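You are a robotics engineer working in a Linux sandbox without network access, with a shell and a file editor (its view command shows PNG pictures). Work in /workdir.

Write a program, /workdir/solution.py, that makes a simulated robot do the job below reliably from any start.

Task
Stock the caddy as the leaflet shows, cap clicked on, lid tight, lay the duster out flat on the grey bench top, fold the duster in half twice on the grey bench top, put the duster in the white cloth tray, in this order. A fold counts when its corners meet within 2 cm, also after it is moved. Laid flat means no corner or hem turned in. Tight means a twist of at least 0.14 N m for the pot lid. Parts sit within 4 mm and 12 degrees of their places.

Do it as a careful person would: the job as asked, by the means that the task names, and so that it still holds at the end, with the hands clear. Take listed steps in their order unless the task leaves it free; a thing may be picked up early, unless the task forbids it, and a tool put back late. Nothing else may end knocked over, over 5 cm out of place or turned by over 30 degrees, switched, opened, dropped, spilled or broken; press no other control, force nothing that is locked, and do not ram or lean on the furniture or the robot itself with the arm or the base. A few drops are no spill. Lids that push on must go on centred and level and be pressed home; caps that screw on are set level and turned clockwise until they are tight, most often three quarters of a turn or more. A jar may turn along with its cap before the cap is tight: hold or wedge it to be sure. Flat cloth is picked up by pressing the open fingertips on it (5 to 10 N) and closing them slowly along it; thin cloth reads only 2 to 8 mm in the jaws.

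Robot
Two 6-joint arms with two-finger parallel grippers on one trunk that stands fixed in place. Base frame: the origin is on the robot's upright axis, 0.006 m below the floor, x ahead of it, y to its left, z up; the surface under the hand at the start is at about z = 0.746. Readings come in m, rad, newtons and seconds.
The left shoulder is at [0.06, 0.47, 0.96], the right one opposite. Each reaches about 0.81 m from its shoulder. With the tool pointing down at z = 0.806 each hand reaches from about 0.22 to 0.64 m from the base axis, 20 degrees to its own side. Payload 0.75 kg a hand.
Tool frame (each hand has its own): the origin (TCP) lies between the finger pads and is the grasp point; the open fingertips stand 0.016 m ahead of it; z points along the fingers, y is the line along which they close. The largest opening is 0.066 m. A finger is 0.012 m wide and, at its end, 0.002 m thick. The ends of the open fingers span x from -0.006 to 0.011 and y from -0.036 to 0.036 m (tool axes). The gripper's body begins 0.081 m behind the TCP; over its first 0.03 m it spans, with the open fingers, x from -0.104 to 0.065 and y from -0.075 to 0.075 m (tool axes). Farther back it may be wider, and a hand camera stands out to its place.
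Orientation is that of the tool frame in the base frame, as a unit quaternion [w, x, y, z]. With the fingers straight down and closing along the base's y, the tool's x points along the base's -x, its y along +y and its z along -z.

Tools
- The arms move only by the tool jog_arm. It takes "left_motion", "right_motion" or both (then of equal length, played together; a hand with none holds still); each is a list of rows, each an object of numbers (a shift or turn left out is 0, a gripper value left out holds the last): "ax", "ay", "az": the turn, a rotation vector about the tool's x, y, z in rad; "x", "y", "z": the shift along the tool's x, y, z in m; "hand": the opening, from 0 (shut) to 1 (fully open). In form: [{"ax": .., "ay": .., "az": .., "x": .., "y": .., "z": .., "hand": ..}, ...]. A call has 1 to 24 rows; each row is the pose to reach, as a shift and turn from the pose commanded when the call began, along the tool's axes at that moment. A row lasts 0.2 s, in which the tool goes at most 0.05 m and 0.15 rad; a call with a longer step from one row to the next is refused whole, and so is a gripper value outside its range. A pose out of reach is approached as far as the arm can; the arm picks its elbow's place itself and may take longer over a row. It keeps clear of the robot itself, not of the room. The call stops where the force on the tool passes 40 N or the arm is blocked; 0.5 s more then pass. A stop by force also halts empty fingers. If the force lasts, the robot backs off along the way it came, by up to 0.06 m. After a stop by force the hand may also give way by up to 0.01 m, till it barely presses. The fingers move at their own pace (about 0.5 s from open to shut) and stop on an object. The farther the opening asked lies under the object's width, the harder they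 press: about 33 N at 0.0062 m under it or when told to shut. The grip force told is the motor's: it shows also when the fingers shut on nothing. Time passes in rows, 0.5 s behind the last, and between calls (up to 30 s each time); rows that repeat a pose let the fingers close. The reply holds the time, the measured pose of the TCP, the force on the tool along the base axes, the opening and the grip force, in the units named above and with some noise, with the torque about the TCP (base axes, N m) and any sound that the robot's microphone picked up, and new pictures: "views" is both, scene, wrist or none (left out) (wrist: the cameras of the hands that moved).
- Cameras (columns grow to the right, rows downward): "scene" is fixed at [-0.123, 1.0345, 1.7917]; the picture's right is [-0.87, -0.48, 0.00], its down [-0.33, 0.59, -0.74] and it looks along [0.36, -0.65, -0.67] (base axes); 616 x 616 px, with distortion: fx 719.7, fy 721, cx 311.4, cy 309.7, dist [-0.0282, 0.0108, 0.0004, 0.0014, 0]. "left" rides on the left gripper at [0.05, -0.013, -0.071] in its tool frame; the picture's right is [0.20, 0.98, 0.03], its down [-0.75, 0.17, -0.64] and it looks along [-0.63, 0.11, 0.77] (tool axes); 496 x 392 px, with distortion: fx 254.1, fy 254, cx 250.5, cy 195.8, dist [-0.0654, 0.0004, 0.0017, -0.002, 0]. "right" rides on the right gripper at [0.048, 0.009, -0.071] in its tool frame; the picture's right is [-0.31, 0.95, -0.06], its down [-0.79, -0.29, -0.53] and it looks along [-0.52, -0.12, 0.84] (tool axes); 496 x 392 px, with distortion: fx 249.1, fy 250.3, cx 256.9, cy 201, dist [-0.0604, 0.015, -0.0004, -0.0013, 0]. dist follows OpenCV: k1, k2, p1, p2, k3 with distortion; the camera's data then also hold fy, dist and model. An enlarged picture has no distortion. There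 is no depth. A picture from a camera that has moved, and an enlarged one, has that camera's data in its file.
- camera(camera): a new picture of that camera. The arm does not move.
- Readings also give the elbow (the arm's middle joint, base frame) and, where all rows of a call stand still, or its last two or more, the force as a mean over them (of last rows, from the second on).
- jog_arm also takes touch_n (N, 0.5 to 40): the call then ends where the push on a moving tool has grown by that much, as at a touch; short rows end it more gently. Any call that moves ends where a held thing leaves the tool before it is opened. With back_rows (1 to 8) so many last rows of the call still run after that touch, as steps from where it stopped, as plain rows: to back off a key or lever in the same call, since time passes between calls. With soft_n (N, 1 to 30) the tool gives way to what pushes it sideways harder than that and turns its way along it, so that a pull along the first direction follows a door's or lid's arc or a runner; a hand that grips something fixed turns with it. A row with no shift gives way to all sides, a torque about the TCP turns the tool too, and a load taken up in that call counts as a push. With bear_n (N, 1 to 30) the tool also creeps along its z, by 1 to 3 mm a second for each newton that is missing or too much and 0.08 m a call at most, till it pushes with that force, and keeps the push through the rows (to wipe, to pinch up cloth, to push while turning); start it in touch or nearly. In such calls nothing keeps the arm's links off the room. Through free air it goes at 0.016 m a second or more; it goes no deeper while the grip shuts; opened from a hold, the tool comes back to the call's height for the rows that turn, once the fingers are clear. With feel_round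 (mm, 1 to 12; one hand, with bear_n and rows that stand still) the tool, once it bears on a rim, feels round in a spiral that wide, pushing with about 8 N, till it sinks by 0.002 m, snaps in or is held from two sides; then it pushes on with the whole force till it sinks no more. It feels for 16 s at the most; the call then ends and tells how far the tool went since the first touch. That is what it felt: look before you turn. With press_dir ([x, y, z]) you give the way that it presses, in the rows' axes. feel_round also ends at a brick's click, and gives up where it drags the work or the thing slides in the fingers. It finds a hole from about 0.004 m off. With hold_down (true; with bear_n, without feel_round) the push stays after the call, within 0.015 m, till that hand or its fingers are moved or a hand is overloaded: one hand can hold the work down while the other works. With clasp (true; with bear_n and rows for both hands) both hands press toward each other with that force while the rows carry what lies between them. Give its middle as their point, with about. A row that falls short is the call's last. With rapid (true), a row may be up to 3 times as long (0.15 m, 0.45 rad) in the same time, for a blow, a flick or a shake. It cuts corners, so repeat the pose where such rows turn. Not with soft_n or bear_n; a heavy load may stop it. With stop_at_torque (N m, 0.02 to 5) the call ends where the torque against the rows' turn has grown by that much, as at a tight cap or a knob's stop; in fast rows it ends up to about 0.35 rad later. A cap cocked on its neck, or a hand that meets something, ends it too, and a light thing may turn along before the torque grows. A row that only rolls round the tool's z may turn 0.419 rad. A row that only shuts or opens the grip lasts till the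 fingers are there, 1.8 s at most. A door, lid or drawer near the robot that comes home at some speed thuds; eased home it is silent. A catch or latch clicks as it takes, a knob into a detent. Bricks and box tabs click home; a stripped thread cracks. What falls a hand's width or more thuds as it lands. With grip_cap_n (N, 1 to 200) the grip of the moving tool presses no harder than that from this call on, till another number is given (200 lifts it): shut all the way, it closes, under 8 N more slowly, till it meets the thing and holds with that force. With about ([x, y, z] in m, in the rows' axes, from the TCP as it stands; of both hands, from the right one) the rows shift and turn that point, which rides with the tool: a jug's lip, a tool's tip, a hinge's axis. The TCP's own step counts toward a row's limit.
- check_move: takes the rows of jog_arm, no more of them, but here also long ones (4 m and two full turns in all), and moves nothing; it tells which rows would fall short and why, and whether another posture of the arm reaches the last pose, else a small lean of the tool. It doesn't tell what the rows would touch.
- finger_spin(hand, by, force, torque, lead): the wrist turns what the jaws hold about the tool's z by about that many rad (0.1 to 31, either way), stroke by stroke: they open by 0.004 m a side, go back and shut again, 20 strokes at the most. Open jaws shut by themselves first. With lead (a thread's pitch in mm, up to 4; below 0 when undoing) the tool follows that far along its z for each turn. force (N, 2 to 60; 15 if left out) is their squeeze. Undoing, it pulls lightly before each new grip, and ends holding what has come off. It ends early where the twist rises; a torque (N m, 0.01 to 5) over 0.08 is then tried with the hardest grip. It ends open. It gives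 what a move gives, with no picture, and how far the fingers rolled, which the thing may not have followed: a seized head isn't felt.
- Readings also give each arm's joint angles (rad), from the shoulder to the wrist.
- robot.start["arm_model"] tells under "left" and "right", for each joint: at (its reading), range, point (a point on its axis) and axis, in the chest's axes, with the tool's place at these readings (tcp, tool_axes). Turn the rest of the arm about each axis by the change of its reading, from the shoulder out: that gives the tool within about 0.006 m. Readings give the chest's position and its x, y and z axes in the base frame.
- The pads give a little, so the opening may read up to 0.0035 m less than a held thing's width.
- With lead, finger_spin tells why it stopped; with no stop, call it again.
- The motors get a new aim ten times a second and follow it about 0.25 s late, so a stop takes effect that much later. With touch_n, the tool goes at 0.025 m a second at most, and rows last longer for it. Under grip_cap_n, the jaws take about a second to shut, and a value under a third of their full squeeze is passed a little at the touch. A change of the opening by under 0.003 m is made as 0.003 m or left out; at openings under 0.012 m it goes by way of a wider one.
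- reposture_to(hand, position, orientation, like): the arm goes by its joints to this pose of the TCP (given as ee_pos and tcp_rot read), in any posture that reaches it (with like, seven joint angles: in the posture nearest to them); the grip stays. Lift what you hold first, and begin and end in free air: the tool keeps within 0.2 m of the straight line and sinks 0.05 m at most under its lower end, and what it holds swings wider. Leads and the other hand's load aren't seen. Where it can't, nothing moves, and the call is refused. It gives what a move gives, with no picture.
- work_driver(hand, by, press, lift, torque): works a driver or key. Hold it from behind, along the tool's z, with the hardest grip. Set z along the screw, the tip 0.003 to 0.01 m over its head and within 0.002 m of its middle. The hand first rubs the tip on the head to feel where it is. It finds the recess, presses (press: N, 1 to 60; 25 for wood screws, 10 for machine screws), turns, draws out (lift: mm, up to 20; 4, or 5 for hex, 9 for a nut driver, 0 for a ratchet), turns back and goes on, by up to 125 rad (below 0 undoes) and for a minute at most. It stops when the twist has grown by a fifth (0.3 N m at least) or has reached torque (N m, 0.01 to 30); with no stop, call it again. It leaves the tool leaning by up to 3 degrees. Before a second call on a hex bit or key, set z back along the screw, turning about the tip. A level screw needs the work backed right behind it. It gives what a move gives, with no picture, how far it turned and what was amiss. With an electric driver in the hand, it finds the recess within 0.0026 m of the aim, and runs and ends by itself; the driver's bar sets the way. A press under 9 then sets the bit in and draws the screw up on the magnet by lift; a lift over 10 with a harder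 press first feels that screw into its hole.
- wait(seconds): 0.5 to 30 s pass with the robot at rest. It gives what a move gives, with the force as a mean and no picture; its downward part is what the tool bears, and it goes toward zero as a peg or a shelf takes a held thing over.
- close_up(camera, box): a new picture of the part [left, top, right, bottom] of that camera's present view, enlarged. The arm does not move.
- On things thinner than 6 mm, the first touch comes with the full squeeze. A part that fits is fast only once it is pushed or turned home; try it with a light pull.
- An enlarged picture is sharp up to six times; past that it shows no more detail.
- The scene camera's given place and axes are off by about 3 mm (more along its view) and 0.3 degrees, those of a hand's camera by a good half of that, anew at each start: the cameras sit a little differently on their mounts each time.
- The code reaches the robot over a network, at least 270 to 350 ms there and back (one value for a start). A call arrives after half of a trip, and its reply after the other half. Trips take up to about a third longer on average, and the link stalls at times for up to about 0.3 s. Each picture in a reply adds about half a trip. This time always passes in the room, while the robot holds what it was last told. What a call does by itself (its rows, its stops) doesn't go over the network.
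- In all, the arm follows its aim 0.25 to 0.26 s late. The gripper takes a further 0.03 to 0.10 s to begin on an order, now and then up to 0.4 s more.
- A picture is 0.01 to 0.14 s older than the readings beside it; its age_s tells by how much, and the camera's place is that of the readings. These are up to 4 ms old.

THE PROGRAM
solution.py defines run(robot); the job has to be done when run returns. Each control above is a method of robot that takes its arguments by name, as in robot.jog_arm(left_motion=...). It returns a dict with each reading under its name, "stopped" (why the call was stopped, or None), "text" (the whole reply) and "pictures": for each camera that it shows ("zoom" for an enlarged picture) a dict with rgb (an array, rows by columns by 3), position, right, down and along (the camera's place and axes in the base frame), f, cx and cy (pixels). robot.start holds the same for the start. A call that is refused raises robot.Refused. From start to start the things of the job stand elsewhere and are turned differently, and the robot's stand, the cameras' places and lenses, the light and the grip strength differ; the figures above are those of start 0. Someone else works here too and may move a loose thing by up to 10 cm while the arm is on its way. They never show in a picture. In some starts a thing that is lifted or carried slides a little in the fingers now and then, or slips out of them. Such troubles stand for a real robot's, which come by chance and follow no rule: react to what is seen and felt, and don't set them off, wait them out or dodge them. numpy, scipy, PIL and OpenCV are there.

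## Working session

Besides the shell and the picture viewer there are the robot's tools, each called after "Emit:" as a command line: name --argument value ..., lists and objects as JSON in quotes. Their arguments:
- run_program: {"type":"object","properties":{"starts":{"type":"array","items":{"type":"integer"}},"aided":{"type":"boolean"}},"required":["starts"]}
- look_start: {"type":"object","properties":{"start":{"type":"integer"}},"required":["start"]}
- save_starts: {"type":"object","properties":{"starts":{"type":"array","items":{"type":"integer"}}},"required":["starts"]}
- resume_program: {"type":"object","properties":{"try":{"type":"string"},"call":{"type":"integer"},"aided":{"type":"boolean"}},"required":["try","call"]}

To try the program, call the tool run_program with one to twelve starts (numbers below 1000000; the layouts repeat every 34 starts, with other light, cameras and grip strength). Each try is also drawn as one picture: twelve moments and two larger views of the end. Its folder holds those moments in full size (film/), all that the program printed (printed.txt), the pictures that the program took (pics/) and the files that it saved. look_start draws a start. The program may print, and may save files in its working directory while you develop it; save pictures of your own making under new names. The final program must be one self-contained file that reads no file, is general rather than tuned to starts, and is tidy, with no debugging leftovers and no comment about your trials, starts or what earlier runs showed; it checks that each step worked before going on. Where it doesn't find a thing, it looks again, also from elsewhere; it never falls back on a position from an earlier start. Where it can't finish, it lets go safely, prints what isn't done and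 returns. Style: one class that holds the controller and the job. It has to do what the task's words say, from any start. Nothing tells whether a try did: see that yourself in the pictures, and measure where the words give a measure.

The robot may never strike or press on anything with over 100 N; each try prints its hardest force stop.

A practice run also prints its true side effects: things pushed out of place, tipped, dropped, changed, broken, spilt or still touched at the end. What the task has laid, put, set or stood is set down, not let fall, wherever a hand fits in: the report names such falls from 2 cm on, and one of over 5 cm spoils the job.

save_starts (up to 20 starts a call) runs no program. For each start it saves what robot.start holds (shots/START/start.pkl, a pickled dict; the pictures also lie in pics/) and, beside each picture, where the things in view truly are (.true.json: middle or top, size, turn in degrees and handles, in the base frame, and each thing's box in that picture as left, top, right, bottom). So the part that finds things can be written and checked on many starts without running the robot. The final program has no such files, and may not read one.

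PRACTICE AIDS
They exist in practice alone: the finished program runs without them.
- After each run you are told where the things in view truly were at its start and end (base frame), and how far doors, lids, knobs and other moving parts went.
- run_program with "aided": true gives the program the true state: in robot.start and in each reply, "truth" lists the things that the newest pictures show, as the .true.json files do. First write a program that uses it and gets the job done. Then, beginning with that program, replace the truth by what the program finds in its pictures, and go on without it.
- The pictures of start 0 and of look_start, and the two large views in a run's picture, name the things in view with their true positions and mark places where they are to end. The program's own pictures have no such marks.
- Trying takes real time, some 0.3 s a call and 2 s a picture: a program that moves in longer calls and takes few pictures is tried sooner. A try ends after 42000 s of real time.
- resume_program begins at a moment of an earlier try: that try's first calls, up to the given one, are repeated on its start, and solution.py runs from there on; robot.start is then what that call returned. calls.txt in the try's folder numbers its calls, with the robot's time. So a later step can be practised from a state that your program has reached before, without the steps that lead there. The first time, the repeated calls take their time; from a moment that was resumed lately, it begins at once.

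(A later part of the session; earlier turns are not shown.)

```bash
cd /workdir && sed -n 1,125p src/10_head.py; cat src/90_job.py
```

```text
"""Stock the mould care caddy, then spread, fold and put away the duster.

All lengths are in metres and all poses are 4 x 4 matrices.  The work frame is
the base frame as the scene camera sees it; both arms are calibrated into it by
looking at the caddy, whose shape is known.
"""
import functools
import itertools

import cv2
import numpy as np
from scipy import ndimage
from scipy.optimize import least_squares

EX, EY, UP = np.eye(3)
HANDS = ("left", "right")
OTHER = {"left": "right", "right": "left"}

# The arms.  The left one counts its three rolling joints the other way round.
SENSE = {"left": -1.0, "right": 1.0}
SHOULDER = {"left": np.array([0.06, 0.47, 0.96]), "right": np.array([0.06, -0.47, 0.96])}
UPPER_ARM, FOREARM, HAND_LENGTH, ELBOW_SET = 0.30586, 0.3, 0.19975, 0.19595
JOINTS = [0, 1, 3, 4, 5, 6]
JOINT_LOW = np.array([-2.2, -1.2, 0.5, -2.85, 0.22, -2.85])
JOINT_HIGH = np.array([2.2, 1.14, 2.72, 2.85, 2.0, 2.85])
SWEEP_RANGE = np.array([[-2.2, -1.2, 0.6, -2.92, 0.15, -2.92], [2.2, 1.18, 2.79, 2.92, 2.03, 2.92]])
JOINT_SPARE = np.array([0.5, 0.075, 0.15, 0.18, 0.15, 0.18])
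FRICTION_LAG = np.array([0.0025, 0.012, 0.0075, 0.005, 0.004, 0.0035])
GRAVITY_LAG = np.array([0.0, 0.01, 0.008, 0.0, 0.003, 0.0])
STIFFNESS = np.array([150.0, 265.0, 227.0, 78.0, 37.0, 10.0])
PLATFORM_EDGE, PLATFORM_TOP = 0.172, 0.885
OPENING = 0.066
TIP = 0.016
TIPS = np.array([0.003, 0.0, TIP])
PADS = np.array([0.003, 0.0, 0.01])

# The things.  Each has its origin in the middle of its foot and z along its axis.
BENCH_HEIGHT = 0.74
BENCH_SIZE = (1.18, 0.68)
TRAY_SIZE, TRAY_FLOOR = (0.24, 0.19, 0.025), 0.004
DUSTER_SIZE = np.array([0.272, 0.354, 0.0])
HEM_INSET = 0.03
ANY_WAY = np.array([[np.cos(angle), np.sin(angle), 0.0] for angle in np.arange(6) * np.pi / 6])
# The swing that sets the hanging duster down: the hands' lead over the landing place, and their height less the duster's.
SWING = [(-0.086, -0.002), (-0.026, -0.002), (0.034, -0.002), (-0.002, -0.029), (-0.038, -0.057), (-0.064, -0.093),
         (-0.082, -0.115), (-0.094, -0.129)]
SIDE_DEPTH = {"left": 0.022, "right": 0.016}
# The duster's rim with no, one and two folds: its least and most length and width, and its deepest dent.
FOLDED = [((0.343, 0.261), (0.374, 0.292), 0.013), ((0.338, 0.118), (0.37, 0.147), 0.018), ((0.16, 0.122), (0.19, 0.156), 0.018)]
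REST_SIZE = (0.08, 0.13, 0.012)
REST_PLATE, REST_RAIL, RAIL_AT = (0.08, 0.13, 0.004), (0.008, 0.13, 0.012), 0.028
LEAFLET_WIDTH = 0.42
LEAFLET_RISE = np.array([0.0, 0.146, 0.267])
CADDY_SIZE = (0.19, 0.096, 0.03)
BOXES = {"caddy": CADDY_SIZE, "tray": TRAY_SIZE, "rest": REST_SIZE, "duster": (0.19, 0.19, 0.055)}
HOLES = {"pot": (0.058, 0.018, 0.023), "oil": (-0.005, 0.018, 0.01485),
         "can": (-0.064, 0.018, 0.01835), "stone": (0.058, -0.031, 0.00935),
         "rod": (-0.005, -0.031, 0.00785), "brush": (-0.064, -0.031, 0.00835)}
RADIUS = {"can": 0.0175, "oil": 0.014, "pot": 0.022, "cap": 0.0175, "lid": 0.0235,
          "brush": 0.007, "rod": 0.006, "stone": 0.006}
HEIGHT = {"can": 0.101, "oil": 0.1, "pot": 0.052, "cap": 0.027, "lid": 0.0125,
          "brush": 0.112, "rod": 0.11, "stone": 0.1}
GRIP_AT = {"can": 0.064, "oil": 0.046, "pot": 0.037, "cap": 0.014, "lid": 0.009,
           "brush": 0.072, "rod": 0.086, "stone": 0.078}
TOW_AT = {"can": 0.054, "lid": 0.006}
LOW_GRIP_AT = {"brush": 0.038, "rod": 0.048, "stone": 0.042}
# The parts in the leaflet's order: their hole, and the heights of their foot when it
# is home, when it meets the rim and when it is clear of what it goes into or onto.
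SEATS = {"can": ("can", 0.007, 0.03, 0.03), "oil": ("oil", 0.007, 0.03, 0.03),
         "pot": ("pot", 0.007, 0.03, 0.03), "cap": ("can", 0.087, 0.094, 0.108),
         "lid": ("pot", 0.0535, 0.059, 0.059), "brush": ("brush", 0.007, 0.03, 0.03),
         "rod": ("rod", 0.007, 0.03, 0.03), "stone": ("stone", 0.007, 0.03, 0.03)}
STANDING = ("leaflet", "duster", "tray", "rest", "lid", "cap", "can", "oil", "pot")
LEANS = (0.0, 0.2, -0.2, 0.35, -0.4, 0.5, 0.65, 0.8, 0.95)
# Coloured bands: radius, from, to, colour, whether the lower and the upper face have it too.
BANDS = {"can": [(0.0176, 0.025, 0.074, "green", False, False), (0.005, 0.101, 0.101, "any", False, True)],
         "oil": [(0.014, 0.001, 0.058, "orange", True, True)],
         "pot": [(0.017, 0.052, 0.052, "yellow", False, True)],
         "cap": [(0.0175, 0.0, 0.0265, "green", True, True)],
         "lid": [(0.0235, 0.0, 0.012, "red", True, True)]}
# The bars: number of sides, length of the sided part, its colour.
BARS = {"brush": (8, 0.08, "red"), "rod": (6, 0.11, "brass"), "stone": (4, 0.1, "slate")}
NOZZLE = [(0.0078, 0.069, 0.078, "black", True, True), (0.0017, 0.088, 0.1, "black", False, True)]
POT_WALL = [(0.0216, 0.001, 0.036, "any", True, False)]
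BRISTLES = [(0.0062, 0.086, 0.112, "brass", False, True)]
# Colours after white balance: hue and its tolerance in degrees, least saturation.
HUES = {"blue": (216, 26, 0.28), "green": (136, 32, 0.2), "red": (1, 22, 0.33),
        "orange": (28, 19, 0.38), "yellow": (42, 21, 0.3), "wood": (34, 24, 0.2), "brass": (42, 21, 0.56),
        "cloth": (38, 30, 0.3)}
LOOK_ALIKES = (("can", "cap"), ("oil", "pot", "rest", "rod"), ("pot", "duster"), ("lid", "brush"))


# ---------------------------------------------------------------- geometry

def unit(v):
    v = np.asarray(v, float)
    return v / (np.linalg.norm(v, axis=-1, keepdims=True) + 1e-12)


def length(v):
    return np.linalg.norm(v, axis=-1)


def flat(v):
    return np.asarray(v) * [1.0, 1.0, 0.0]


def bearing(v):
    return np.arctan2(v[1], v[0])


def heading(angle):
    return np.stack([np.cos(angle), np.sin(angle), np.zeros_like(angle, float)], -1)


def wrap(angle):
    return (angle + np.pi) % (2 * np.pi) - np.pi


def ramp(value, start, end):
    return np.clip((value - start) / (end - start), 0.0, 1.0)


def turn(vector):
    return cv2.Rodrigues(np.array(vector, float))[0]

    # ------------------------------------------------------------ the job

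    def recover(self):
        """After a mishap: note what the hands have lost, and raise them."""
        self.call("wait", seconds=1.0)
        if self.site is not None:
            self.shed_duster()
        for hand in HANDS:
            if self.held[hand] and not self.holds(hand, self.held[hand][0]):
                self.lost[self.held[hand][0]] = flat(self.load_pose(hand)[:3, 3]) + self.level * UP
                self.held[hand] = None
            if not self.held[hand]:
                self.set_jaws(hand, self.width(hand) + 0.012)
            tool = self.tool(hand)
            tips = carry(tool, TIPS)
            if tips[2] < self.level + 0.15:
                self.slide(hand, self.within_reach(hand, tool[:3, :3], flat(tips) + (self.level + 0.17) * UP))
        if "caddy" in self.lost:
            self.refind_caddy()
            del self.lost["caddy"]

    def achieve(self, step, *arguments, tries=8):
        """Do a step, again if something goes wrong."""
        for self.mishaps in range(tries):
            try:
                if self.mishaps:
                    self.recover()
                return step(*arguments)
            except (RuntimeError, self.robot.Refused) as error:
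                self.note('FAILED', step.__name__, arguments, error)  #D
                trouble = error
        raise RuntimeError(trouble)

    def prepare(self):
        """Find the things and calibrate the arms."""
        self.find_caddy()
        self.find_bench()
        self.survey(STANDING, self.bench[:3, 3], 1)
        for hand in (OTHER[self.stocker], self.stocker):
            self.travel(OTHER[hand], self.resting_posture(OTHER[hand], away_from=self.caddy_corners() + 0.2 * UP))
            if not self.calibrate(hand):
                raise RuntimeError(f"the {hand} hand's camera doesn't see the caddy")
        if self.refind_caddy() > 0.004:
            raise RuntimeError("the caddy was moved")
        missing = [name for name in STANDING if name not in self.place]
        if missing:
            self.survey(missing, self.place["caddy"][:3, 3] / 2 + self.bench[:3, 3] / 2 - 0.1 * EX, 8)

    def locate(self, name):
        """Find a thing whose place is not known."""
        near = self.lost.get(name, self.bench[:3, 3])
        if name in BARS:
            if name not in self.lost and "rest" not in self.place:
                self.locate("rest")
            near = self.lost.pop(name, None)
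            self.find_bars([bar for bar in BARS if bar not in self.seated],
                           self.place["rest"][:3, 3] if near is None else near)
        else:
            self.survey([name], near)
        if name not in self.place:
            raise RuntimeError(f"the {name} was not found")

    def stock(self, name):
        hand, helper = self.stocker, OTHER[self.stocker]
        for _ in range(8):
            if name in self.seated:
                return self.check_seat(name)
            if self.held[hand]:
                self.fit_in(hand)
            elif self.held[helper]:
                (self.hand_over if name in BARS else self.put_aside)(helper)
            elif name in self.place:
                (self.fetch_bar if name in BARS else self.fetch)(name)
            else:
                self.locate(name)
        raise RuntimeError(f"the {name} is not in its place")
```

```bash
cd /workdir && cat src/30_control.py src/35_plan.py
```

```text
class Job:
    """The controller of both arms and the job that they do."""

    def __init__(self, robot):
        self.robot = robot
        self.now = dict(robot.start)
        pictures = robot.start["pictures"]
        self.wide = dict(pictures)
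        self.grey = {kind: np.full(3, 155.0) for kind in itertools.product(pictures, (False, True))}
        self.scene_frame = camera_pose(pictures["scene"])
        self.q = {hand: self.read_joints(hand) for hand in HANDS}
        self.aim = {hand: self.q[hand] - GRAVITY_LAG for hand in HANDS}
        self.going = {hand: np.zeros(6) for hand in HANDS}
        self.sag = {hand: GRAVITY_LAG for hand in HANDS}
        self.stand = {hand: np.eye(4) for hand in HANDS}
        self.zero = {hand: np.zeros(6) for hand in HANDS}
        self.mount = {hand: inverse(self.tool(hand)) @ camera_pose(pictures[hand]) for hand in HANDS}
        self.told_mount = dict(self.mount)
        self.level = BENCH_HEIGHT
        self.bench = None
        self.place = {}
        self.seated = []
        self.held = {hand: None for hand in HANDS}
        self.lost = {}
        self.mishaps = 0
        self.clicked = False
        self.lid_turn = 0.0
        self.stocker = "left"
        self.site = None
        self.hem = None
        self.folds = 0
        self.hangs = 0
        self.pulls = 0
        self.random = np.random.default_rng(0)

    # ------------------------------------------------------------ readings

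    def call(self, control, **arguments):
        reply = getattr(self.robot, control)(**arguments)
        self.now.update(reply)
        self.clicked |= any("heard" in line and ("snap" in line or "click" in line) for line in reply["text"].splitlines())
        for hand in HANDS:
            if hand + "_ee_pos" in reply:
                self.q[hand] = self.read_joints(hand)
        return reply

    def read_joints(self, hand):
        """The joint readings, sharpened by the tool's position, which is told more finely."""
        q = np.array(self.now[hand + "_joint angles"])[JOINTS]
        rates = joint_rates(hand, q)[3:]
        miss = np.array(self.now[hand + "_ee_pos"]) - forward(hand, q)[:3, 3]
        return q + rates.T @ np.linalg.solve(rates @ rates.T + 0.1 * np.eye(3), miss)

    @staticmethod
    def sharpen(hand, q, tool):
        """The joint readings near q that give this reading of the tool's pose."""
        weights = np.repeat([0.3, 1.0], 3)
        here = inverse(forward(hand, q))
        rates = np.array([six_of(here @ forward(hand, q + 1e-5 * step)) for step in np.eye(6)]) * weights / 1e-5
        return q + np.linalg.solve(rates @ rates.T + 1e-4 * np.eye(6), rates @ (six_of(here @ tool) * weights))

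    def tool(self, hand, q=None):
        """Where the tool truly is, now or at these joint readings."""
        return self.stand[hand] @ forward(hand, (self.q[hand] if q is None else q) + self.zero[hand])

    def posture(self, hand, tool):
        """The joint readings at which the tool truly has this pose."""
        return backward(hand, inverse(self.stand[hand]) @ tool) - self.zero[hand]

    def width(self, hand):
        return self.now[hand + "_grip_width"]

    def force(self, hand):
        return np.array(self.now[hand + "_wrist_force"])

    # ------------------------------------------------------------ motion

    def lead(self, hand, path):
        """Aims that run ahead of a joint path by what gravity and friction will hold each joint back."""
        anchor, aims = self.q[hand], []
        for q in path:
            moved = ((q - anchor) * self.going[hand] > 0) | (np.abs(q - anchor) > 0.35 * FRICTION_LAG)
            self.going[hand] = np.where(moved, np.sign(q - anchor), self.going[hand])
            anchor = np.where(moved, q, anchor)
            aims.append(q - self.sag[hand] + self.going[hand] * FRICTION_LAG)
        return np.array(aims)

    def strain(self, hand, q, force):
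        """How far the aims must lie beyond a posture for the fingers to push straight down."""
        return -force * joint_rates(hand, q + self.zero[hand], PADS)[5] / STIFFNESS

    def play(self, aims, widths=None, **options):
        """Send joint aims for one or both arms as rows; gives the last reply."""
        aims = {hand: np.clip(path, JOINT_LOW - JOINT_SPARE, JOINT_HIGH + JOINT_SPARE) for hand, path in aims.items()}
        count = max(len(path) for path in aims.values())
        frames = {hand: [forward(hand, q) for q in [self.aim[hand], *path] + [path[-1]] * (count - len(path))]
                  for hand, path in aims.items()}
        rows = {hand: [] for hand in aims}
        for i in range(count):
            steps = [six_of(inverse(path[i]) @ path[i + 1]) for path in frames.values()]
            longest = max(max(length(step[:3]) / 0.148, length(step[3:]) / 0.049) for step in steps)
            pieces = int(longest / (3 if options.get("rapid") else 1)) + 1
            for hand, path in frames.items():
                opening = (widths or {}).get(hand)
                opening = opening if opening is None else np.broadcast_to(opening, count)[i]
                rows[hand] += [(between(path[i], path[i + 1], (k + 1) / pieces), opening) for k in range(pieces)]
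        origin = {hand: path[0] for hand, path in frames.items()}
        total = len(next(iter(rows.values())))
        for chunk in np.array_split(np.arange(total), -(-total // 24)):
            motions = {}
            for hand in aims:
                motions[hand + "_motion"] = [self.row(inverse(origin[hand]) @ rows[hand][i][0], rows[hand][i][1])
                                             for i in chunk]
                origin[hand] = rows[hand][chunk[-1]][0]
            reply = self.call("jog_arm", **motions, **options)
            reply["whole"] = not reply["stopped"] and "out of reach" not in reply["text"]
            if not reply["whole"]:
                break
        for hand, path in aims.items():
            self.aim[hand] = np.array(path[-1])
            if not reply["whole"]:
                self.aim[hand], self.sag[hand], self.going[hand] = self.q[hand], GRAVITY_LAG, np.zeros(6)
        return reply

    @staticmethod
    def row(step, opening=None):
        row = dict(zip(("ax", "ay", "az", "x", "y", "z"), map(float, six_of(step))))
        if opening is not None:
            row["hand"] = float(np.clip(opening / OPENING, 0, 1))
        return row

    def follow(self, paths, widths=None, touching=False, **options):
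        """Move one or both arms along joint paths; in free air, learn how far they sag."""
        if any(q[1] > JOINT_HIGH[1] + 0.1 or q[2] < JOINT_LOW[2] - 0.2 for path in paths.values() for q in path):
            raise RuntimeError("a way leads out of reach")
        reply = self.play({hand: self.lead(hand, path) for hand, path in paths.items()}, widths, **options)
        if reply["stopped"] or "meet the other arm" in reply["text"]:
            raise RuntimeError(reply["stopped"] or "the arms are in each other's way")
        if reply["whole"] and not touching:
            for hand in paths:
                sag = self.q[hand] - self.aim[hand] + self.going[hand] * FRICTION_LAG
                self.sag[hand] = sag - 0.5 * np.clip(sag - self.sag[hand], -0.005, 0.005)
                if (np.abs(sag - GRAVITY_LAG) > 0.025 + 2 * GRAVITY_LAG).any():
                    self.note('RESYNC', hand, sag * 1000)  #D
                    self.aim[hand], self.sag[hand] = self.aim[hand] + sag - GRAVITY_LAG, GRAVITY_LAG

    @staticmethod
    def eased(rows):
        """The parts of a way that its rows reach, with a soft start and end."""
        steps = np.r_[0.5, np.ones(max(0, int(np.ceil(rows - 1.25)))), 0.55, 0.2]
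        return np.cumsum(steps) / steps.sum()

    def joint_path(self, hand, start, end, step=0.045):
        frames = [forward(hand, q) for q in np.linspace(start, end, 7)]
        moves = np.array([six_of(inverse(a) @ b) for a, b in zip(frames, frames[1:])])
        rows = max(6 * length(moves[:, :3]).max() / 0.14, 6 * length(moves[:, 3:]).max() / step,
                   np.abs(end - start).max() / 0.25)
        return [start + part * (end - start) for part in self.eased(rows)]

    def straight_path(self, hand, start, end, step=0.02):
        move = six_of(inverse(start) @ end)
        rows = max(length(move[:3]) / 0.12, length(move[3:]) / step)
        return [self.posture(hand, between(start, end, part)) for part in self.eased(rows)]

    def slide(self, hand, goal, step=0.02, width=None, touching=False):
        self.follow({hand: self.straight_path(hand, self.tool(hand), goal, step)}, {hand: width}, touching)

    def approach(self, hand, goal, gaps, way=-UP):
        """Near a pose by stages, so that the arm learns its lag without turning back."""
        for gap in gaps:
            self.slide(hand, shifted(goal, -gap * way), 0.012)
            miss = goal[:3, 3] - gap * way - self.tool(hand)[:3, 3]
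            if length(miss) > 0.018 or (miss @ way > 0.005 and -self.force(hand) @ way > 8):
                raise RuntimeError("something is in the hand's way")

    def set_jaws(self, hand, width):
        return self.play({hand: [self.aim[hand]]}, {hand: width})

    def stir(self, hand, radius):
        """Swing the fingertips once round by the wrist alone."""
        tool = forward(hand, self.aim[hand])
        wrist = carry(tool, -HAND_LENGTH * UP)
        swings = radius / (HAND_LENGTH + 0.03) * heading(np.arange(10) * 0.7 + 900 * radius)
        self.play({hand: [backward(hand, hinge(turn(way), wrist) @ tool) for way in swings] + [self.aim[hand]]})

    def push(self, hand, force):
        """Push straight down for a moment."""
        aim, strain = self.aim[hand], self.strain(hand, self.q[hand], force)
        parts = np.r_[np.linspace(0, 1, int(force / 3) + 2)[1:], 1, 1, 0.5, 0]
        self.play({hand: aim + np.outer(parts, strain)})


    # ------------------------------------------------------------ keeping clear

    def clearance(self, hand, q, width=OPENING, skip=(), load=None):
        """How near an arm and its load come to the robot's platform, the bench and the things on it."""
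        tool = self.tool(hand, q)
        points = carry(tool, hand_points(width))
        told = np.vstack([points, carry(forward(hand, q), hand_points(width))])
        platform = np.maximum(told[:, 0] - PLATFORM_EDGE, told[:, 2] - PLATFORM_TOP).min()
        load = load or self.held[hand]
        if load:
            points = np.vstack([points, carry(tool @ load[1], body_points(load[0]))])
            skip = (*skip, load[0])
        forearm = self.arm_spine(hand, q)[8:14]
        girth = np.r_[np.zeros(len(points)), np.full(len(forearm), 0.04)]
        points = np.vstack([points, forearm[:, :3]])
        gaps = [distance_to(name, frame, points) for name, frame in self.place.items() if name not in skip]
        if "bench" not in skip:
            gaps.append(points[:, 2] - self.level)
        return min((np.min(gaps, 0) - girth).min(), platform)

    def arm_gap(self, postures):
        left, right = (self.arm_spine(hand, postures[hand]) for hand in HANDS)
        return (length(left[:, None, :3] - right[:, :3]) - left[:, 3:] - right[:, 3]).min()

    def route(self, hand, goal):
        """A joint path to a posture: straight if that is clear, else by way of raised ones."""
        start = self.q[hand]
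        wanted = min(0.04, 0.8 * self.clearance(hand, start), 0.8 * self.clearance(hand, goal))

        def raised(q, height, drawn):
            tool = self.tool(hand, q)
            back = unit(flat(SHOULDER[hand] - tool[:3, 3])) * drawn
            lifted = shifted(tool, max(0.0, self.level + height - tool[2, 3]) * UP + back)
            return np.clip(self.posture(hand, lifted), JOINT_LOW, JOINT_HIGH)

        detours = [[]] + [[raised(start, height, 0.0), raised((start + goal) / 2, height, drawn),
                           raised(goal, height, 0.0)] for drawn in (0.0, 0.12) for height in (0.2, 0.28, 0.36)]
        options = []
        for detour in detours:
            stops = [start, *detour, goal]
            path = [q for a, b in zip(stops, stops[1:]) if np.abs(a - b).max() > 0.003
                    for q in self.joint_path(hand, a, b)] or [goal]
            options.append((min(self.clearance(hand, q) for q in path), path))
            if options[-1][0] >= wanted:
                break
        return max(options, key=lambda option: option[0])[1]

    def make_room(self, hand, postures, watch=None):
        """Take the other arm away if it is near these postures or hides the points to watch."""
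        other = OTHER[hand]
        near = min(self.arm_gap({hand: q, other: self.q[other]}) for q in postures) < 0.04
        if near or (watch is not None and self.hidden(other, self.q[other], watch) > 0):
            spines = np.vstack([self.arm_spine(hand, q)[:, :3] for q in postures])
            self.follow({other: self.route(other, self.resting_posture(other, watch, spines))})

    def travel(self, hand, goal, width=None):
        path = self.route(hand, goal)
        self.make_room(hand, path)
        self.follow({hand: path}, {hand: width})

    def park(self, points):
        """Take both arms out of the scene camera's way to some points."""
        goals = {hand: self.resting_posture(hand, points) for hand in HANDS}
        if any(np.abs(q - self.q[hand]).max() > 0.05 for hand, q in goals.items()):
            self.go(goals, {hand: OPENING for hand in HANDS if not self.held[hand]})

    def hand_gap(self, postures):
        """How near the hands and forearms come to each other."""
        points = hand_points(0.03)[hand_points(0.03)[:, 2] < -0.05]
        left, right = (np.vstack([carry(self.tool(hand, q), points), self.arm_spine(hand, q)[7:14, :3]])
                       for hand, q in {**self.q, **postures}.items())
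        girth = np.r_[np.zeros(len(points)), np.full(7, 0.05)]
        return (length(left[:, None] - right) - girth[:, None] - girth).min()

    def go(self, goals, widths):
        """Take one or both arms to some postures; where they would meet, one waits or both swing outward."""
        routes, options = {hand: np.array([self.q[hand], *self.route(hand, q)]) for hand, q in goals.items()}, []
        wanted = min(0.03, self.hand_gap({}) - 0.002, self.hand_gap(goals) - 0.002)
        for outward, delay in itertools.product((0.0, 0.12, 0.25), (0, 4, -4, 10, -10, 24, -24)):
            paths = {}
            for hand, route in routes.items():
                swung = route - outward * np.outer(np.sin(np.linspace(0, np.pi, len(route))), np.eye(6)[0])
                clear = outward and min(self.clearance(hand, q, skip=("duster",)) for q in swung) > 0.005
                paths[hand] = [*[route[0]] * int(SENSE[hand] * delay), *(swung if clear else route)[1:]]
            options.append((min(self.hand_gap({hand: path[:row + 1][-1] for hand, path in paths.items()})
                                for row in range(max(map(len, paths.values())))), paths))
            if options[-1][0] >= wanted:
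                break
        if outward or delay: self.note('   go', outward, delay, options[0][0], options[-1][0])  #D
        self.follow(max(options, key=lambda option: option[0])[1], widths)

    def within_reach(self, hand, rotation, tips, level_jaws=False):
        """The pose with the fingertips at a place, leaned outward as far as the arm needs it."""
        tool = pose(rotation, tips - rotation @ TIPS)
        axis = np.cross(unit(flat(tips - SHOULDER[hand])), UP)
        if level_jaws:
            axis = rotation[:, 1] * np.sign(rotation[:, 1] @ axis)

        def strained(lean):
            q = self.posture(hand, hinge(turn(axis * lean), tips) @ tool)
            return q[1] > JOINT_HIGH[1] - 0.02 or q[2] < 0.68 or q[4] > 1.85

        lean = 0.0
        if strained(lean):
            for step in 0.6 * 0.5 ** np.arange(9):
                lean += step * strained(lean + step)
        return hinge(turn(axis * lean), tips) @ tool
```

```bash
cd /workdir && cat dev/harness.py; ls runs | tail -30; cat tmp/seq.py; cat tmp/gap.py
```

```text
import pickle, time, os, traceback
np.set_printoptions(suppress=True, linewidth=220, precision=2)
TRUE = dict(caddy='care caddy', can='spray can', pot='grease pot', oil='oil bottle', brush='wire brush', rod='brass rod', stone='polishing stone', cap='can cap', lid='pot lid', duster='duster', tray='white cloth tray', rest='tool rest', bench='grey bench top', leaflet='leaflet')
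V = {}
class Dev(Job):
    def __init__(self, robot, state=None):
        self.log = []; self.n = 0; self.truth = {t['name']: t for t in robot.start.get('truth', [])}; self.t0 = time.time()
        if state is None: Job.__init__(self, robot)
        else:
            self.__dict__.update(pickle.load(open(state, 'rb'))); self.robot = robot; self.now.update(robot.start); self.__dict__.setdefault('going', {h: np.zeros(6) for h in HANDS}); self.__dict__.setdefault('lost', {}); self.__dict__.setdefault('folds', 0); self.clicked = False; self.__dict__.setdefault('pulls', 0); self.__dict__.setdefault('turned_over', False); self.__dict__.setdefault('hangs', 0); self.__dict__.setdefault('smoothed', []); self.__dict__.setdefault('random', np.random.default_rng(0)); self.stocker = 'left'; self.__dict__.setdefault('mishaps', 0); self.__dict__.setdefault('lid_turn', 0); self.__dict__.setdefault('caddy_home', self.place['caddy']); self.grey = {(c, z): self.grey.get((c, z), self.grey.get(c)).copy() for c in self.wide for z in (False, True)}
    def call(self, control, **k):
        t = time.time(); aim = {h: self.aim[h].copy() for h in HANDS}
        r = Job.call(self, control, **k); self.n += 1
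        self.truth.update({t['name']: t for t in r.get('truth', [])})
        e = dict(n=self.n, control=control, args=k, reply={a: b for a, b in r.items() if a != 'pictures'}, real=time.time() - t, aim=aim, tool={h: self.tool(h) for h in HANDS}, q=dict(self.q))
        if 'camera' in k: e['frame'] = self.camera_frame(k['camera']); e['grey'] = self.grey[k['camera'], control == 'close_up'].copy()
        self.log.append(e)
        extra = [l for l in r['text'].split('\n') if not l.startswith(('time', 'left_', 'right_', 'chest', 'left joints', 'right joints', 'stops so far', 'stopped in')) and 'stops so far' not in l and 'of its own' not in l and l.strip() not in ('', 'taken')]
        if extra or r['stopped']: self.note('   >>', control, r['stopped'], '|', ' / '.join(extra))
        return r
    def note(self, *a):
        with open('notes.txt', 'a') as f: print(f"[{self.n} {self.now.get('time')}]", *[round(float(x), 4) if isinstance(x, (float, np.floating)) else x for x in a], file=f)
    def mark(self, name):
        d = {k: v for k, v in self.__dict__.items() if k not in ('robot', 'log', 't0')}; d['now'] = {k: v for k, v in self.now.items() if k != 'pictures'}
        pickle.dump(d, open(f'state_{self.n}_{name}.pkl', 'wb')); self.note('MARK', name, 'real', round(time.time() - self.t0), 'cpu', round(time.process_time()))
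        if name == 'seen' and not self.folds and time.time() - self.t0 > V.get('limit', 1e9): raise KeyError('time')
    def true(self, name):
        t = self.truth.get(TRUE[name]) or self.truth.get('cloth tray' if name == 'tray' else '')
        return t
    def adopt_truth(self, names=('can','pot','oil','cap','lid','tray','rest','leaflet')):
        c = self.true('caddy'); self.off = self.place['caddy'][:3, 3] - (np.array(c['centre']) - [0, 0, .015])
        for n in names:
            t = self.truth.get('cloth tray') if n == 'tray' else self.true(n)
            if t is None: continue
            p = np.array(t['centre']) + self.off; p[2] = self.level; R = about_z(np.radians(t.get('yaw', 0)))
            if n == 'leaflet': p = p - R @ [0, .085, 0]
            self.place[n] = pose(R, p)
    def to_true(self):
        c = self.caddy0; return pose(about_z(np.radians(c[0]['yaw'])), np.array(c[0]['centre']) - [0, 0, .015]) @ inverse(c[1])
    def miss(self, name, frame):
        if not hasattr(self, 'caddy0'): self.caddy0 = (self.true('caddy'), self.place['caddy'])
        t = self.truth.get('cloth tray') if name == 'tray' else self.true(name)
        if not t or not self.caddy0[0]: return ''
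        c = np.array(t['centre']); mine = carry(self.to_true(), self.extent(name, frame).mean(0))
        return 'vs truth', ((mine - c) * 1000).round(1).tolist(), t.get('yaw'), t.get('tilt')
    def draw(self, view, outline, frame, tag):
        im = (view['image'] * 150).clip(0, 255).astype(np.uint8)[..., ::-1].copy()
        for o, f in zip(*((outline, frame) if isinstance(outline, list) else ([outline], [frame]))):
            for e in o(carry(inverse(f), view['eye'])):
                for p in project(view, carry(f, e[0])): cv2.circle(im, tuple(int(v) for v in np.clip(p, -9, 9999) + .5), 1, (255, 0, 255), -1)
        cv2.imwrite(f'fit_{self.n:03d}_{len(os.listdir(".")):03d}_{tag}.jpg', im)
    def cloth_note(self, views, rim, tag='cloth'):
        d = self.true('duster'); c = np.r_[(rim.min(0) + rim.max(0))[:2] / 2, self.level]; H = .26; cell = .0013
        g = level_grid(c, H, cell)[::-1, ::-1].transpose(1, 0, 2); ims = [sample(v['image'], project(v, g)) for v in views]; im = (np.where((g[..., 1:2] > c[1]), ims[0], ims[-1]) * 150).clip(0, 255).astype(np.uint8)[..., ::-1].copy()
        P = lambda p: (int((H - p[1] + c[1]) / cell + .5), int((H - p[0] + c[0]) / cell + .5))
        for p in rim[::4]: im[min(P(p)[1], len(im) - 1), min(P(p)[0], len(im) - 1)] = (255, 0, 255)
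        for t, b, a, s in rim_corners(rim): cv2.putText(im, f'{s:.1f}', P(t - .012 * (a + b)), 0, .35, (255, 255, 255))
        box = rim_box(rim); own = []
        if d:
            own = carry(inverse(self.to_true()), np.array(d['own_corners']))
            for i, p in enumerate(own): cv2.circle(im, P(p), 2, (255, 0, 0), -1); cv2.putText(im, str(i), P(p), 0, .4, (255, 0, 0))
            own = ((own - self.level * UP) * 1000).round().astype(int).tolist()
        cv2.putText(im, f'{os.getcwd()[-11:]} {self.n} {d and d.get("lies_open")}', (3, 14), 0, .45, (255, 255, 255))
        cv2.imwrite(f'fit_{self.n:03d}_{tag}.jpg', im)
        self.note(tag, 'area', round(ring_area(rim) / .0972, 3), 'sides', (length(np.roll(box, -1, 0) - box) * 1000).round(), 'dent', round(1000 * length(even_ring(box)[:, None] - rim).min(1).max()), '|', d and (d.get('lies_open'), round(1000 * (d['top_z'] - self.caddy0[0]['centre'][2] + .015))), own, own and d['lies_open'] < .6 and ('GAP', [int(length(np.array(own[a]) - own[b])) for a, b in ((0, 3), (1, 2), (0, 1), (2, 3), (0, 2), (1, 3))]) or '')
    def own(self):
        d = self.true('duster')
        return d and ((carry(inverse(self.to_true()), np.array(d['own_corners'])) - self.level * UP) * 1000).round().astype(int).tolist()
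    def snap(self, tag, p, s=(.11, .11, .04)):
        if V.get('snap', 1): self.look('scene', p + box_corners(s)); self.note('   SNAP', tag, self.own(), [self.width(h) for h in HANDS], [int((self.tips(h)[2, 3] - self.level) * 1e3) for h in HANDS])
    def peek(self, h, *a):
        p, q = (carry(self.tool(k), hand_points(round(self.width(k), 3))) for k in HANDS)
        if V.get('snap', 1): self.look(h)
        self.note('   SNAP' if V.get('snap', 1) else '   peek', h, self.own(), self.width(h), round(length(p[:, None] - q).min() * 1000), self.force(h), *a)
    def done(self): pickle.dump(self.log, open('log.pkl', 'wb'))
def find_state(robot):
    import glob
    if not robot.start.get('time'): return None
    best = []
    for f in glob.glob('/workdir/runs/*/state_*.pkl'):
        if not any(k in f for k in globals().get('MARKS', ('stocked',))): continue
        now = pickle.load(open(f, 'rb'))['now']
        best.append((abs(now['time'] - robot.start['time']) * .002 + sum(length(np.array(now[h + '_ee_pos']) - robot.start[h + '_ee_pos']) for h in HANDS), -os.path.getmtime(f), f))
    open('notes.txt', 'a').write(f'STATE {min(best)}\n')
    return min(best)[2]
def run(robot):
    job = Dev(robot, globals().get('STATE') or find_state(robot))
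    try: experiment(job)
    except Exception: job.note(traceback.format_exc()); print(traceback.format_exc()[-600:])
    finally: job.done()
def next_variant():
    L = open('/workdir/tmp/queue.txt').read().strip().split('\n'); open('/workdir/tmp/queue.txt', 'w').write('\n'.join(L[1:] + L[:1]))
    open('notes.txt', 'a').write('VARIANT ' + L[0] + '\n'); return eval('dict(' + L[0] + ')')
def at_call(j, run, n):
    j.n = n
    for h in HANDS: j.q[h] = j.read_joints(h)
    j.aim = [e for e in pickle.load(open(f'/workdir/runs/{run}/log.pkl', 'rb')) if e['n'] == n + 1][0]['aim']
093_start28
093_start30
093_start32
093_start33
093_start5
093_start6
094_start35
094_start37
094_start38
094_start41
094_start42
094_start45
094_start49
094_start50
094_start51
094_start52
094_start53
094_start54
095_start35
095_start37
095_start38
095_start41
095_start42
095_start45
095_start49
095_start50
095_start51
095_start52
095_start53
095_start54
"""seq.py RUNGLOB: actions and true states"""
import sys,glob,re,numpy as np
for g in sys.argv[1:]:
  for r in sorted(glob.glob('runs/'+g)):
    out=[];act=''
    for l in open(r+'/notes.txt'):
        if ' LAY ' in l: act+=('S' if '0.354' in l else 'L')+('f' if 'True' in l else '')
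        elif ' grips ' in l and l.strip().endswith('True'):
            v=[float(x) for x in re.findall(r'-?\d+\.\d*',l.split('grips')[1])[:4]];d=np.subtract(v[2:],v[:2]);act+='n' if d[1]<-abs(d[0]) else 'f' if d[1]>abs(d[0]) else 'l' if d[0]<0 else 'r'
        elif 'SMOOTH' in l: act+='sm'
        elif 'PULL' in l: act+='p'
        elif 'SWIVEL' in l: act+='sw'
        elif 'BRUSH' in l: act+='br'
        elif 'FAILED fold' in l: act+='X'
        elif ' cloth area' in l and '[[' in l:
            o=float(re.search(r'\| \(([\d.]+)',l)[1]);c=np.array(eval(re.search(r'\[\[.*\]\]',l)[0]),float)
            s=np.linalg.norm(np.roll(c,-1,0)-c,axis=1);d=np.linalg.norm(c[:2]-c[2:],axis=1);n=[354,272]*2
            e=min((s-n).min(),(d-446.4).min())
            out.append(f"{act}>{l[1:].split()[0]}:{o*100:.0f}/{-e:.0f}"+('*' if e>-10 and o>.96 else ''));act=''
    print(r[5:],' '.join(out))
"""gap.py RUNGLOB: own-corner gaps from the flat state on"""
import sys,glob,re,numpy as np,itertools
for g in sys.argv[1:]:
  for r in sorted(glob.glob('runs/'+g)):
    out=[];on=False;last=None
    for l in open(r+'/notes.txt'):
        n=l[1:].split()[0] if l.strip() else ''
        if 'cloth track' in l:
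            on=True;c=np.array(eval(re.search(r'\[\[.*\]\]',l)[0]),float);v=[float(x) for x in re.findall(r'-?\d+\.\d*',l.split('track')[1])[:7]]
            e=[]
            for p in (v[2:4],v[4:6]):
                i=np.linalg.norm(c-[*p,0],axis=1).argmin();e.append('%d,%d,%d'%tuple(c[i]-[*p,0]) if np.linalg.norm(c[i]-[*p,0])<70 else '-')
            out.append(f't{n}({v[0]}:{e[0]} {v[1]}:{e[1]})')
        elif ' LAY ' in l: on=False
        elif on and ' cloth area' in l and '[[' in l:
            c=np.array(eval(re.search(r'\[\[.*\]\]',l)[0]),float);o=float(re.search(r'\| \(([\d.]+)',l)[1])
            if last is not None and np.abs(c-last).max()<2: continue
            last=c;s=re.search(r'sides \[(.*?)\] dent (\d+)',l);s=s[1].replace('.','')+' d'+s[2]
            if o>.35: out.append(f'\n    {n} [{s}] '+' '.join('%d,%d,%d'%tuple(c[a]-c[b]) for a,b in((0,3),(1,2))))
            else: out.append(f'\n    {n} [{s}] max {max(np.linalg.norm(a-b) for a,b in itertools.combinations(c,2)):.0f} '+' '.join('%d,%d,%d'%tuple(p-c.mean(0)*[1,1,0]) for p in c))
    if out: print(r[5:],' '.join(out))
```

```bash
cd /workdir && cp -r src src_bak_095 && for r in runs/095_start*; do echo -n "${r#runs/095_}: "; grep MARK $r/notes.txt | grep -v seen | sed -E 's/\[([0-9]+) ([0-9.]+)\] MARK (\w+) real ([0-9]+) cpu ([0-9]+)/\3@\1:\4(\5)/' | tr '\n' ' '; grep MARK $r/notes.txt | tail -1; done; grep -v SNAP runs/095_start41/notes.txt | sed -n '/MARK tight/,$p' | cut -c1-200 | head -90
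```

```text
start35: cal@59:99(9) tight@273:550(18) stocked@381:786(37) site@400:826(42) [783 1511.7] MARK seen real 2797 cpu 86
start37: cal@59:94(8) tight@301:583(18) stocked@412:845(40) site@431:885(45) [807 1508.7] MARK seen real 2712 cpu 88
start38: cal@59:101(9) tight@280:545(19) stocked@385:783(38) site@404:819(44) turned@548:1613(57) folded@588:1891(58) [588 1096.4] MARK folded real 1891 cpu 58
start41: cal@77:126(11) tight@300:583(18) [300 544.2] MARK tight real 583 cpu 18
start42: cal@59:97(8) tight@472:859(19) stocked@595:1156(39) site@614:1198(45) [757 1318.5] MARK seen real 1770 cpu 58
start45: cal@72:119(10) tight@296:594(20) stocked@429:899(45) site@448:937(49) [767 1404.5] MARK seen real 2726 cpu 64
start49: cal@63:100(10) tight@282:533(19) stocked@386:778(37) site@405:813(41) turned@589:1788(57) folded@629:2079(58) [629 1146.0] MARK folded real 2079 cpu 58
start50: cal@75:117(9) [75 113.8] MARK cal real 117 cpu 9
start51: cal@60:97(9) tight@265:526(18) stocked@385:799(39) site@388:806(41) turned@536:1659(54) folded@577:1896(56) away@614:2127(60) end@614:2127(60) [614 1177.7] MARK end real 2127 cpu 60
start52: cal@72:112(9) tight@397:779(18) stocked@522:1060(38) site@557:1132(44) turned@678:1724(57) [842 1572.7] MARK seen real 2706 cpu 72
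start53: cal@92:143(10) tight@454:815(21) stocked@556:1047(40) site@575:1085(45) turned@896:2905(67) folded@936:3113(68) away@965:3242(72) [965 1706.1] MARK away real 3242 cpu 72
start54: cal@58:99(10) tight@280:564(18) stocked@390:811(38) site@409:855(44) turned@547:1664(56) folded@614:2064(64) away@645:2305(69) end@661:2342(72) [661 1276.2] MARK end real 2342 cpu 72
[300 544.2] MARK tight real 583 cpu 18
[304 551.5] bar brush 0.5581 ('vs truth', [-3.8, 0.0, -1.9], 73.0, 90)
[304 551.5] bar rod 0.684 ('vs truth', [-4.9, 0.7, -2.0], 40.0, 90)
[304 551.5] bar stone 0.7779 ('vs truth', [-5.4, 1.9, 0.7], 35.0, 90)
[304 551.5] rest 0.6311 ('vs truth', [-5.2, 1.3, -0.0], -69.0, 0) 111.5801
[304 551.5] grip brush [ 4.  0. 38.] [-1.  0. -0.]
[306 565.4] rest 0.6411 ('vs truth', [-4.8, 1.5, -0.0], -69.0, 0) 111.5155
[306 565.4] sight brush 0.7013 ('vs truth', [-4.8, -0.0, -1.3], 73.0, 90)
[308 569.2] RESYNC right [ -4.15  18.76  18.31 -29.61  -2.94  29.02]
[309 570.6] pick brush [2.49 0.11 0.87] lean 0.1625 play 0.016 room 0.1879
[310 572.3] closed right brush 0.013
[313 581.5]    >> jog_arm stopped in row 7 (right hand): the held thing left the tool; the commanded pose is now the measured one | heard: thud
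[313 581.5] FAILED stock ('brush',) stopped in row 7 (right hand): the held thing left the tool; the commanded pose is now the measured one
[320 592.5] bar brush 0.6079 ('vs truth', [-4.8, 0.4, 1.0], 29.0, 90)
[320 592.5] bar rod 0.5932 ('vs truth', [-5.2, 0.6, -1.5], 41.0, 90)
[320 592.5] bar stone 0.3104 ('vs truth', [106.4, 249.1, 16.6], 35.0, 90)
[320 592.5] rest 0.6646 ('vs truth', [-5.1, 1.3, -0.0], -69.0, 0) 111.5007
[320 592.5] grip brush [ 1.  0. 38.] [-1.  0. -0.]
[322 605.1] rest 0.5933 ('vs truth', [-4.9, 1.4, -0.0], -69.0, 0) 111.5033
[322 605.1] sight brush 0.7388 ('vs truth', [-4.8, 0.1, 1.0], 29.0, 90)
[322 605.1] FAILED stock ('brush',) the brush can't be taken this way
[326 612.2] grip brush [ 2.5  0.  38. ] [ 1.  0. -0.]
[328 618.1] rest 0.2843 ('vs truth', [-4.8, 1.1, -0.0], -69.0, 0) 111.2937
[328 618.1] sight brush 0.6364 ('vs truth', [-4.5, 0.4, -0.9], 29.0, 90)
[331 623.4] pick brush [2.59 0.25 0.98] lean 0.0311 play 0.016 room 0.5049
[332 625.6] closed right brush 0.0129
[339 646.1] meet 0.6218 [-1.12 -0.66  0.17] [-0.81  2.77  3.12] ('vs truth', [-1.0, 1.0, -0.4], -179.0, 42)
[343 654.2] closed left brush 0.013
[351 672.0] track [0.39] True [-0.25 -0.4  -0.  ] ('vs truth', [0.1, -0.4, -0.0], -136.0, 0)
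[351 672.0] load brush polish 0.2765 [ 0.46 -0.44 -2.27]
[351 672.0]    fit [0.84 0.  ] [ 0.14  0.21 -1.71] [ 0.07 -0.05 -0.55] ('vs truth', [1.1, -1.0, -2.7], 53.0, 1)
[353 676.6] over [-1.54  0.57  1.12] [0.62 0.81 1.01 0.02 1.08 0.07]
[354 678.2] down [-1.4   1.16 -2.59] [-4.   2.8  2.3]
[355 679.8] sink [-0.13 -0.08 19.3 ] [-4.   2.4  5. ]
[357 684.9] sink [0.36 0.01 2.76] [1.7 0.2 1.7]
[358 686.5] sink [ 0.5  -0.06 -1.97] [ 2.1 -0.5  1.9]
[360 686.5] track [0.28] True [ 0.31 -0.02  0.  ] ('vs truth', [0.4, -0.4, 0.0], -136.0, 0)
[360 686.5] load brush polish 0.2802 [10.48 -5.55  1.31]
[360 686.5]    fit [0.72 0.  ] [ 9.23 -5.11  1.24] [ 0.72 -6.72  0.91] ('vs truth', [4.1, -1.9, -1.0], 55.0, 1)
[364 691.5] track [0.35] True [ 0.27  0.01 -0.  ] ('vs truth', [0.7, -0.4, -0.0], -136.0, 0)
[364 691.5] load brush polish 0.3273 [-6.82  3.82 -0.31]
[364 691.5]    fit [0.86 0.  ] [-7.49  4.23  0.34] [-0.55  5.37 -0.23] ('vs truth', [1.8, -0.1, -1.8], 55.0, 6)
[365 694.4] over [-1.03  0.43  4.26] [0.62 0.85 0.94 0.02 1.16 0.07]
[366 696.3] down [-0.47 -0.39 -2.09] [ 5.9 -4.1 -1.2]
[367 699.4] down [-0.11 -0.34 -3.18] [ 8.3 -7.4 -0.9]
[368 700.9] sink [ 1.42 -0.45 19.57] [-6.8  5.3 -0.5]
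[370 705.6] sink [ 2.16 -1.36 17.29] [ 0.2 -0.5  1.4]
[371 707.2] sink [ 1.13 -1.42 13.54] [-6.   4.6  0.3]
[372 709.1] sink [ 1.94 -0.71  5.02] [ 2.1 -0.2  1.6]
[373 711.1] sink [ 1.46 -1.   -0.26] [-4.8  3.5  0.8]
[375 711.1] track [0.28] True [-0.44 -0.12  0.  ] ('vs truth', [0.2, -0.5, 0.0], -136.0, 0)
[375 711.1] load brush polish 0.2804 [ 7.14 -3.29  0.86]
[375 711.1]    fit [0.73 0.  ] [ 6.32 -2.94  0.9 ] [ 0.73 -4.3   1.43] ('vs truth', [3.8, -2.3, -0.6], 56.0, 2)
[379 720.3] track [0.72] True [-0.21  0.51  0.  ] ('vs truth', [0.0, -0.0, 0.0], -136.0, 0)
[379 720.3] seat brush 0.6682 [-1.4   0.22 -1.89] 0.8182 ('vs truth', [2.1, -0.5, 0.0], 55.0, 1)
[379 720.3] grip rod [-4.  0. 28.] [ 1.  0. -0.]
[381 725.2] rest 0.276 ('vs truth', [-6.3, 0.6, -0.0], -69.0, 0) 111.1134
[381 725.2] sight rod 0.7852 ('vs truth', [-5.3, -0.7, -2.7], 41.0, 90)
[384 730.6] pick rod [-0.17  0.85 -0.09] lean 0.0595 play 0.016 room 0.3179
[385 732.5] closed right rod 0.0104
[391 748.4] meet 0.7036 [ 0.19 -1.54 -2.35] [-1.29 -0.1  31.03] ('vs truth', [-3.4, 0.6, -6.1], 107.0, 134)
[395 757.3] closed left rod 0.0113
[403 776.0] track [0.56] True [ 0.38 -0.43  0.  ] ('vs truth', [0.4, -0.5, 0.0], -136.0, 0)
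[403 776.0] load rod polish 0.4935 [-1.84  3.63 -3.29]
[403 776.0]    fit [0.98 0.16] [-2.01  3.92 -3.09] [0.67 0.51 1.08] ('vs truth', [2.0, -0.6, -7.0], -75.0, 178)
[405 780.5] over [0.51 0.27 3.36] [ 0.71  0.78  1.03  0.05  1.1  -0.05]
[406 782.4] down [-1.11 -0.67 -6.36] [-1.4  0.1  0.8]
[407 784.0] sink [ 0.27 -1.73  8.59] [ 2.3 -1.5  1.1]
[408 785.7] sink [ 0.19 -1.57  0.01] [ 1.6 -0.3  0.8]
[412 793.6] track [0.69] True [-0.39  0.45  0.  ] ('vs truth', [0.0, -0.0, 0.0], -136.0, 0)
[412 793.6] seat rod 0.7364 [-0.11 -1.21 -2.2 ] 0.7244 ('vs truth', [2.3, 0.9, 0.0], -75.0, 180)
[412 793.6] grip stone [ 2.5  0.  42. ] [ 1.  0. -0.]
[414 798.7] rest 0.2324 ('vs truth', [-5.1, 1.0, -0.0], -69.0, 0) 111.0165
[414 798.7] sight stone 0.6964 ('vs truth', [-5.4, 2.0, 0.2], 35.0, 90)
[414 798.7] FAILED stock ('stone',) the stone can't be taken this way
[418 805.9] grip stone [-2.5  0.  22. ] [-1.  0. -0.]
[420 807.8] rest 0.194 ('vs truth', [-5.1, 1.6, -0.0], -69.0, 0) 111.2612
[420 807.8] sight stone 0.6497 ('vs truth', [-5.2, 2.1, 0.7], 35.0, 90)
[423 813.0] pick stone [-0.61  0.28 -0.15] lean 0.1444 play 0.016 room 0.0212
[424 814.8] closed right stone 0.011
[425 817.5]    >> jog_arm stopped in row 6 (right hand): the held thing left the tool; the commanded pose is now the measured one | 
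[425 817.5] FAILED stock ('stone',) stopped in row 6 (right hand): the held thing left the tool; the commanded pose is now the measured one
[433 829.7] bar stone 0.7498 ('vs truth', [-6.9, 2.6, 3.5], 107.0, 90)
[433 829.7] rest 0.6327 ('vs truth', [-5.2, 1.5, -0.0], -69.0, 0) 111.3996
[433 829.7] grip stone [-1.  0. 42.] [ 1.  0. -0.]
[435 838.0] rest 0.2469 ('vs truth', [-4.7, 1.6, -0.0], -69.0, 0) 111.5573
[435 838.0] sight stone 0.7429 ('vs truth', [-5.9, 2.2, 2.1], 107.0, 90)
[435 838.0] FAILED stock ('stone',) the stone can't be taken this way
[439 845.0] grip stone [-2.5  0.  42. ] [-1.  0. -0.]
[441 847.0] rest 0.2576 ('vs truth', [-5.1, 1.8, -0.0], -69.0, 0) 111.6388
```

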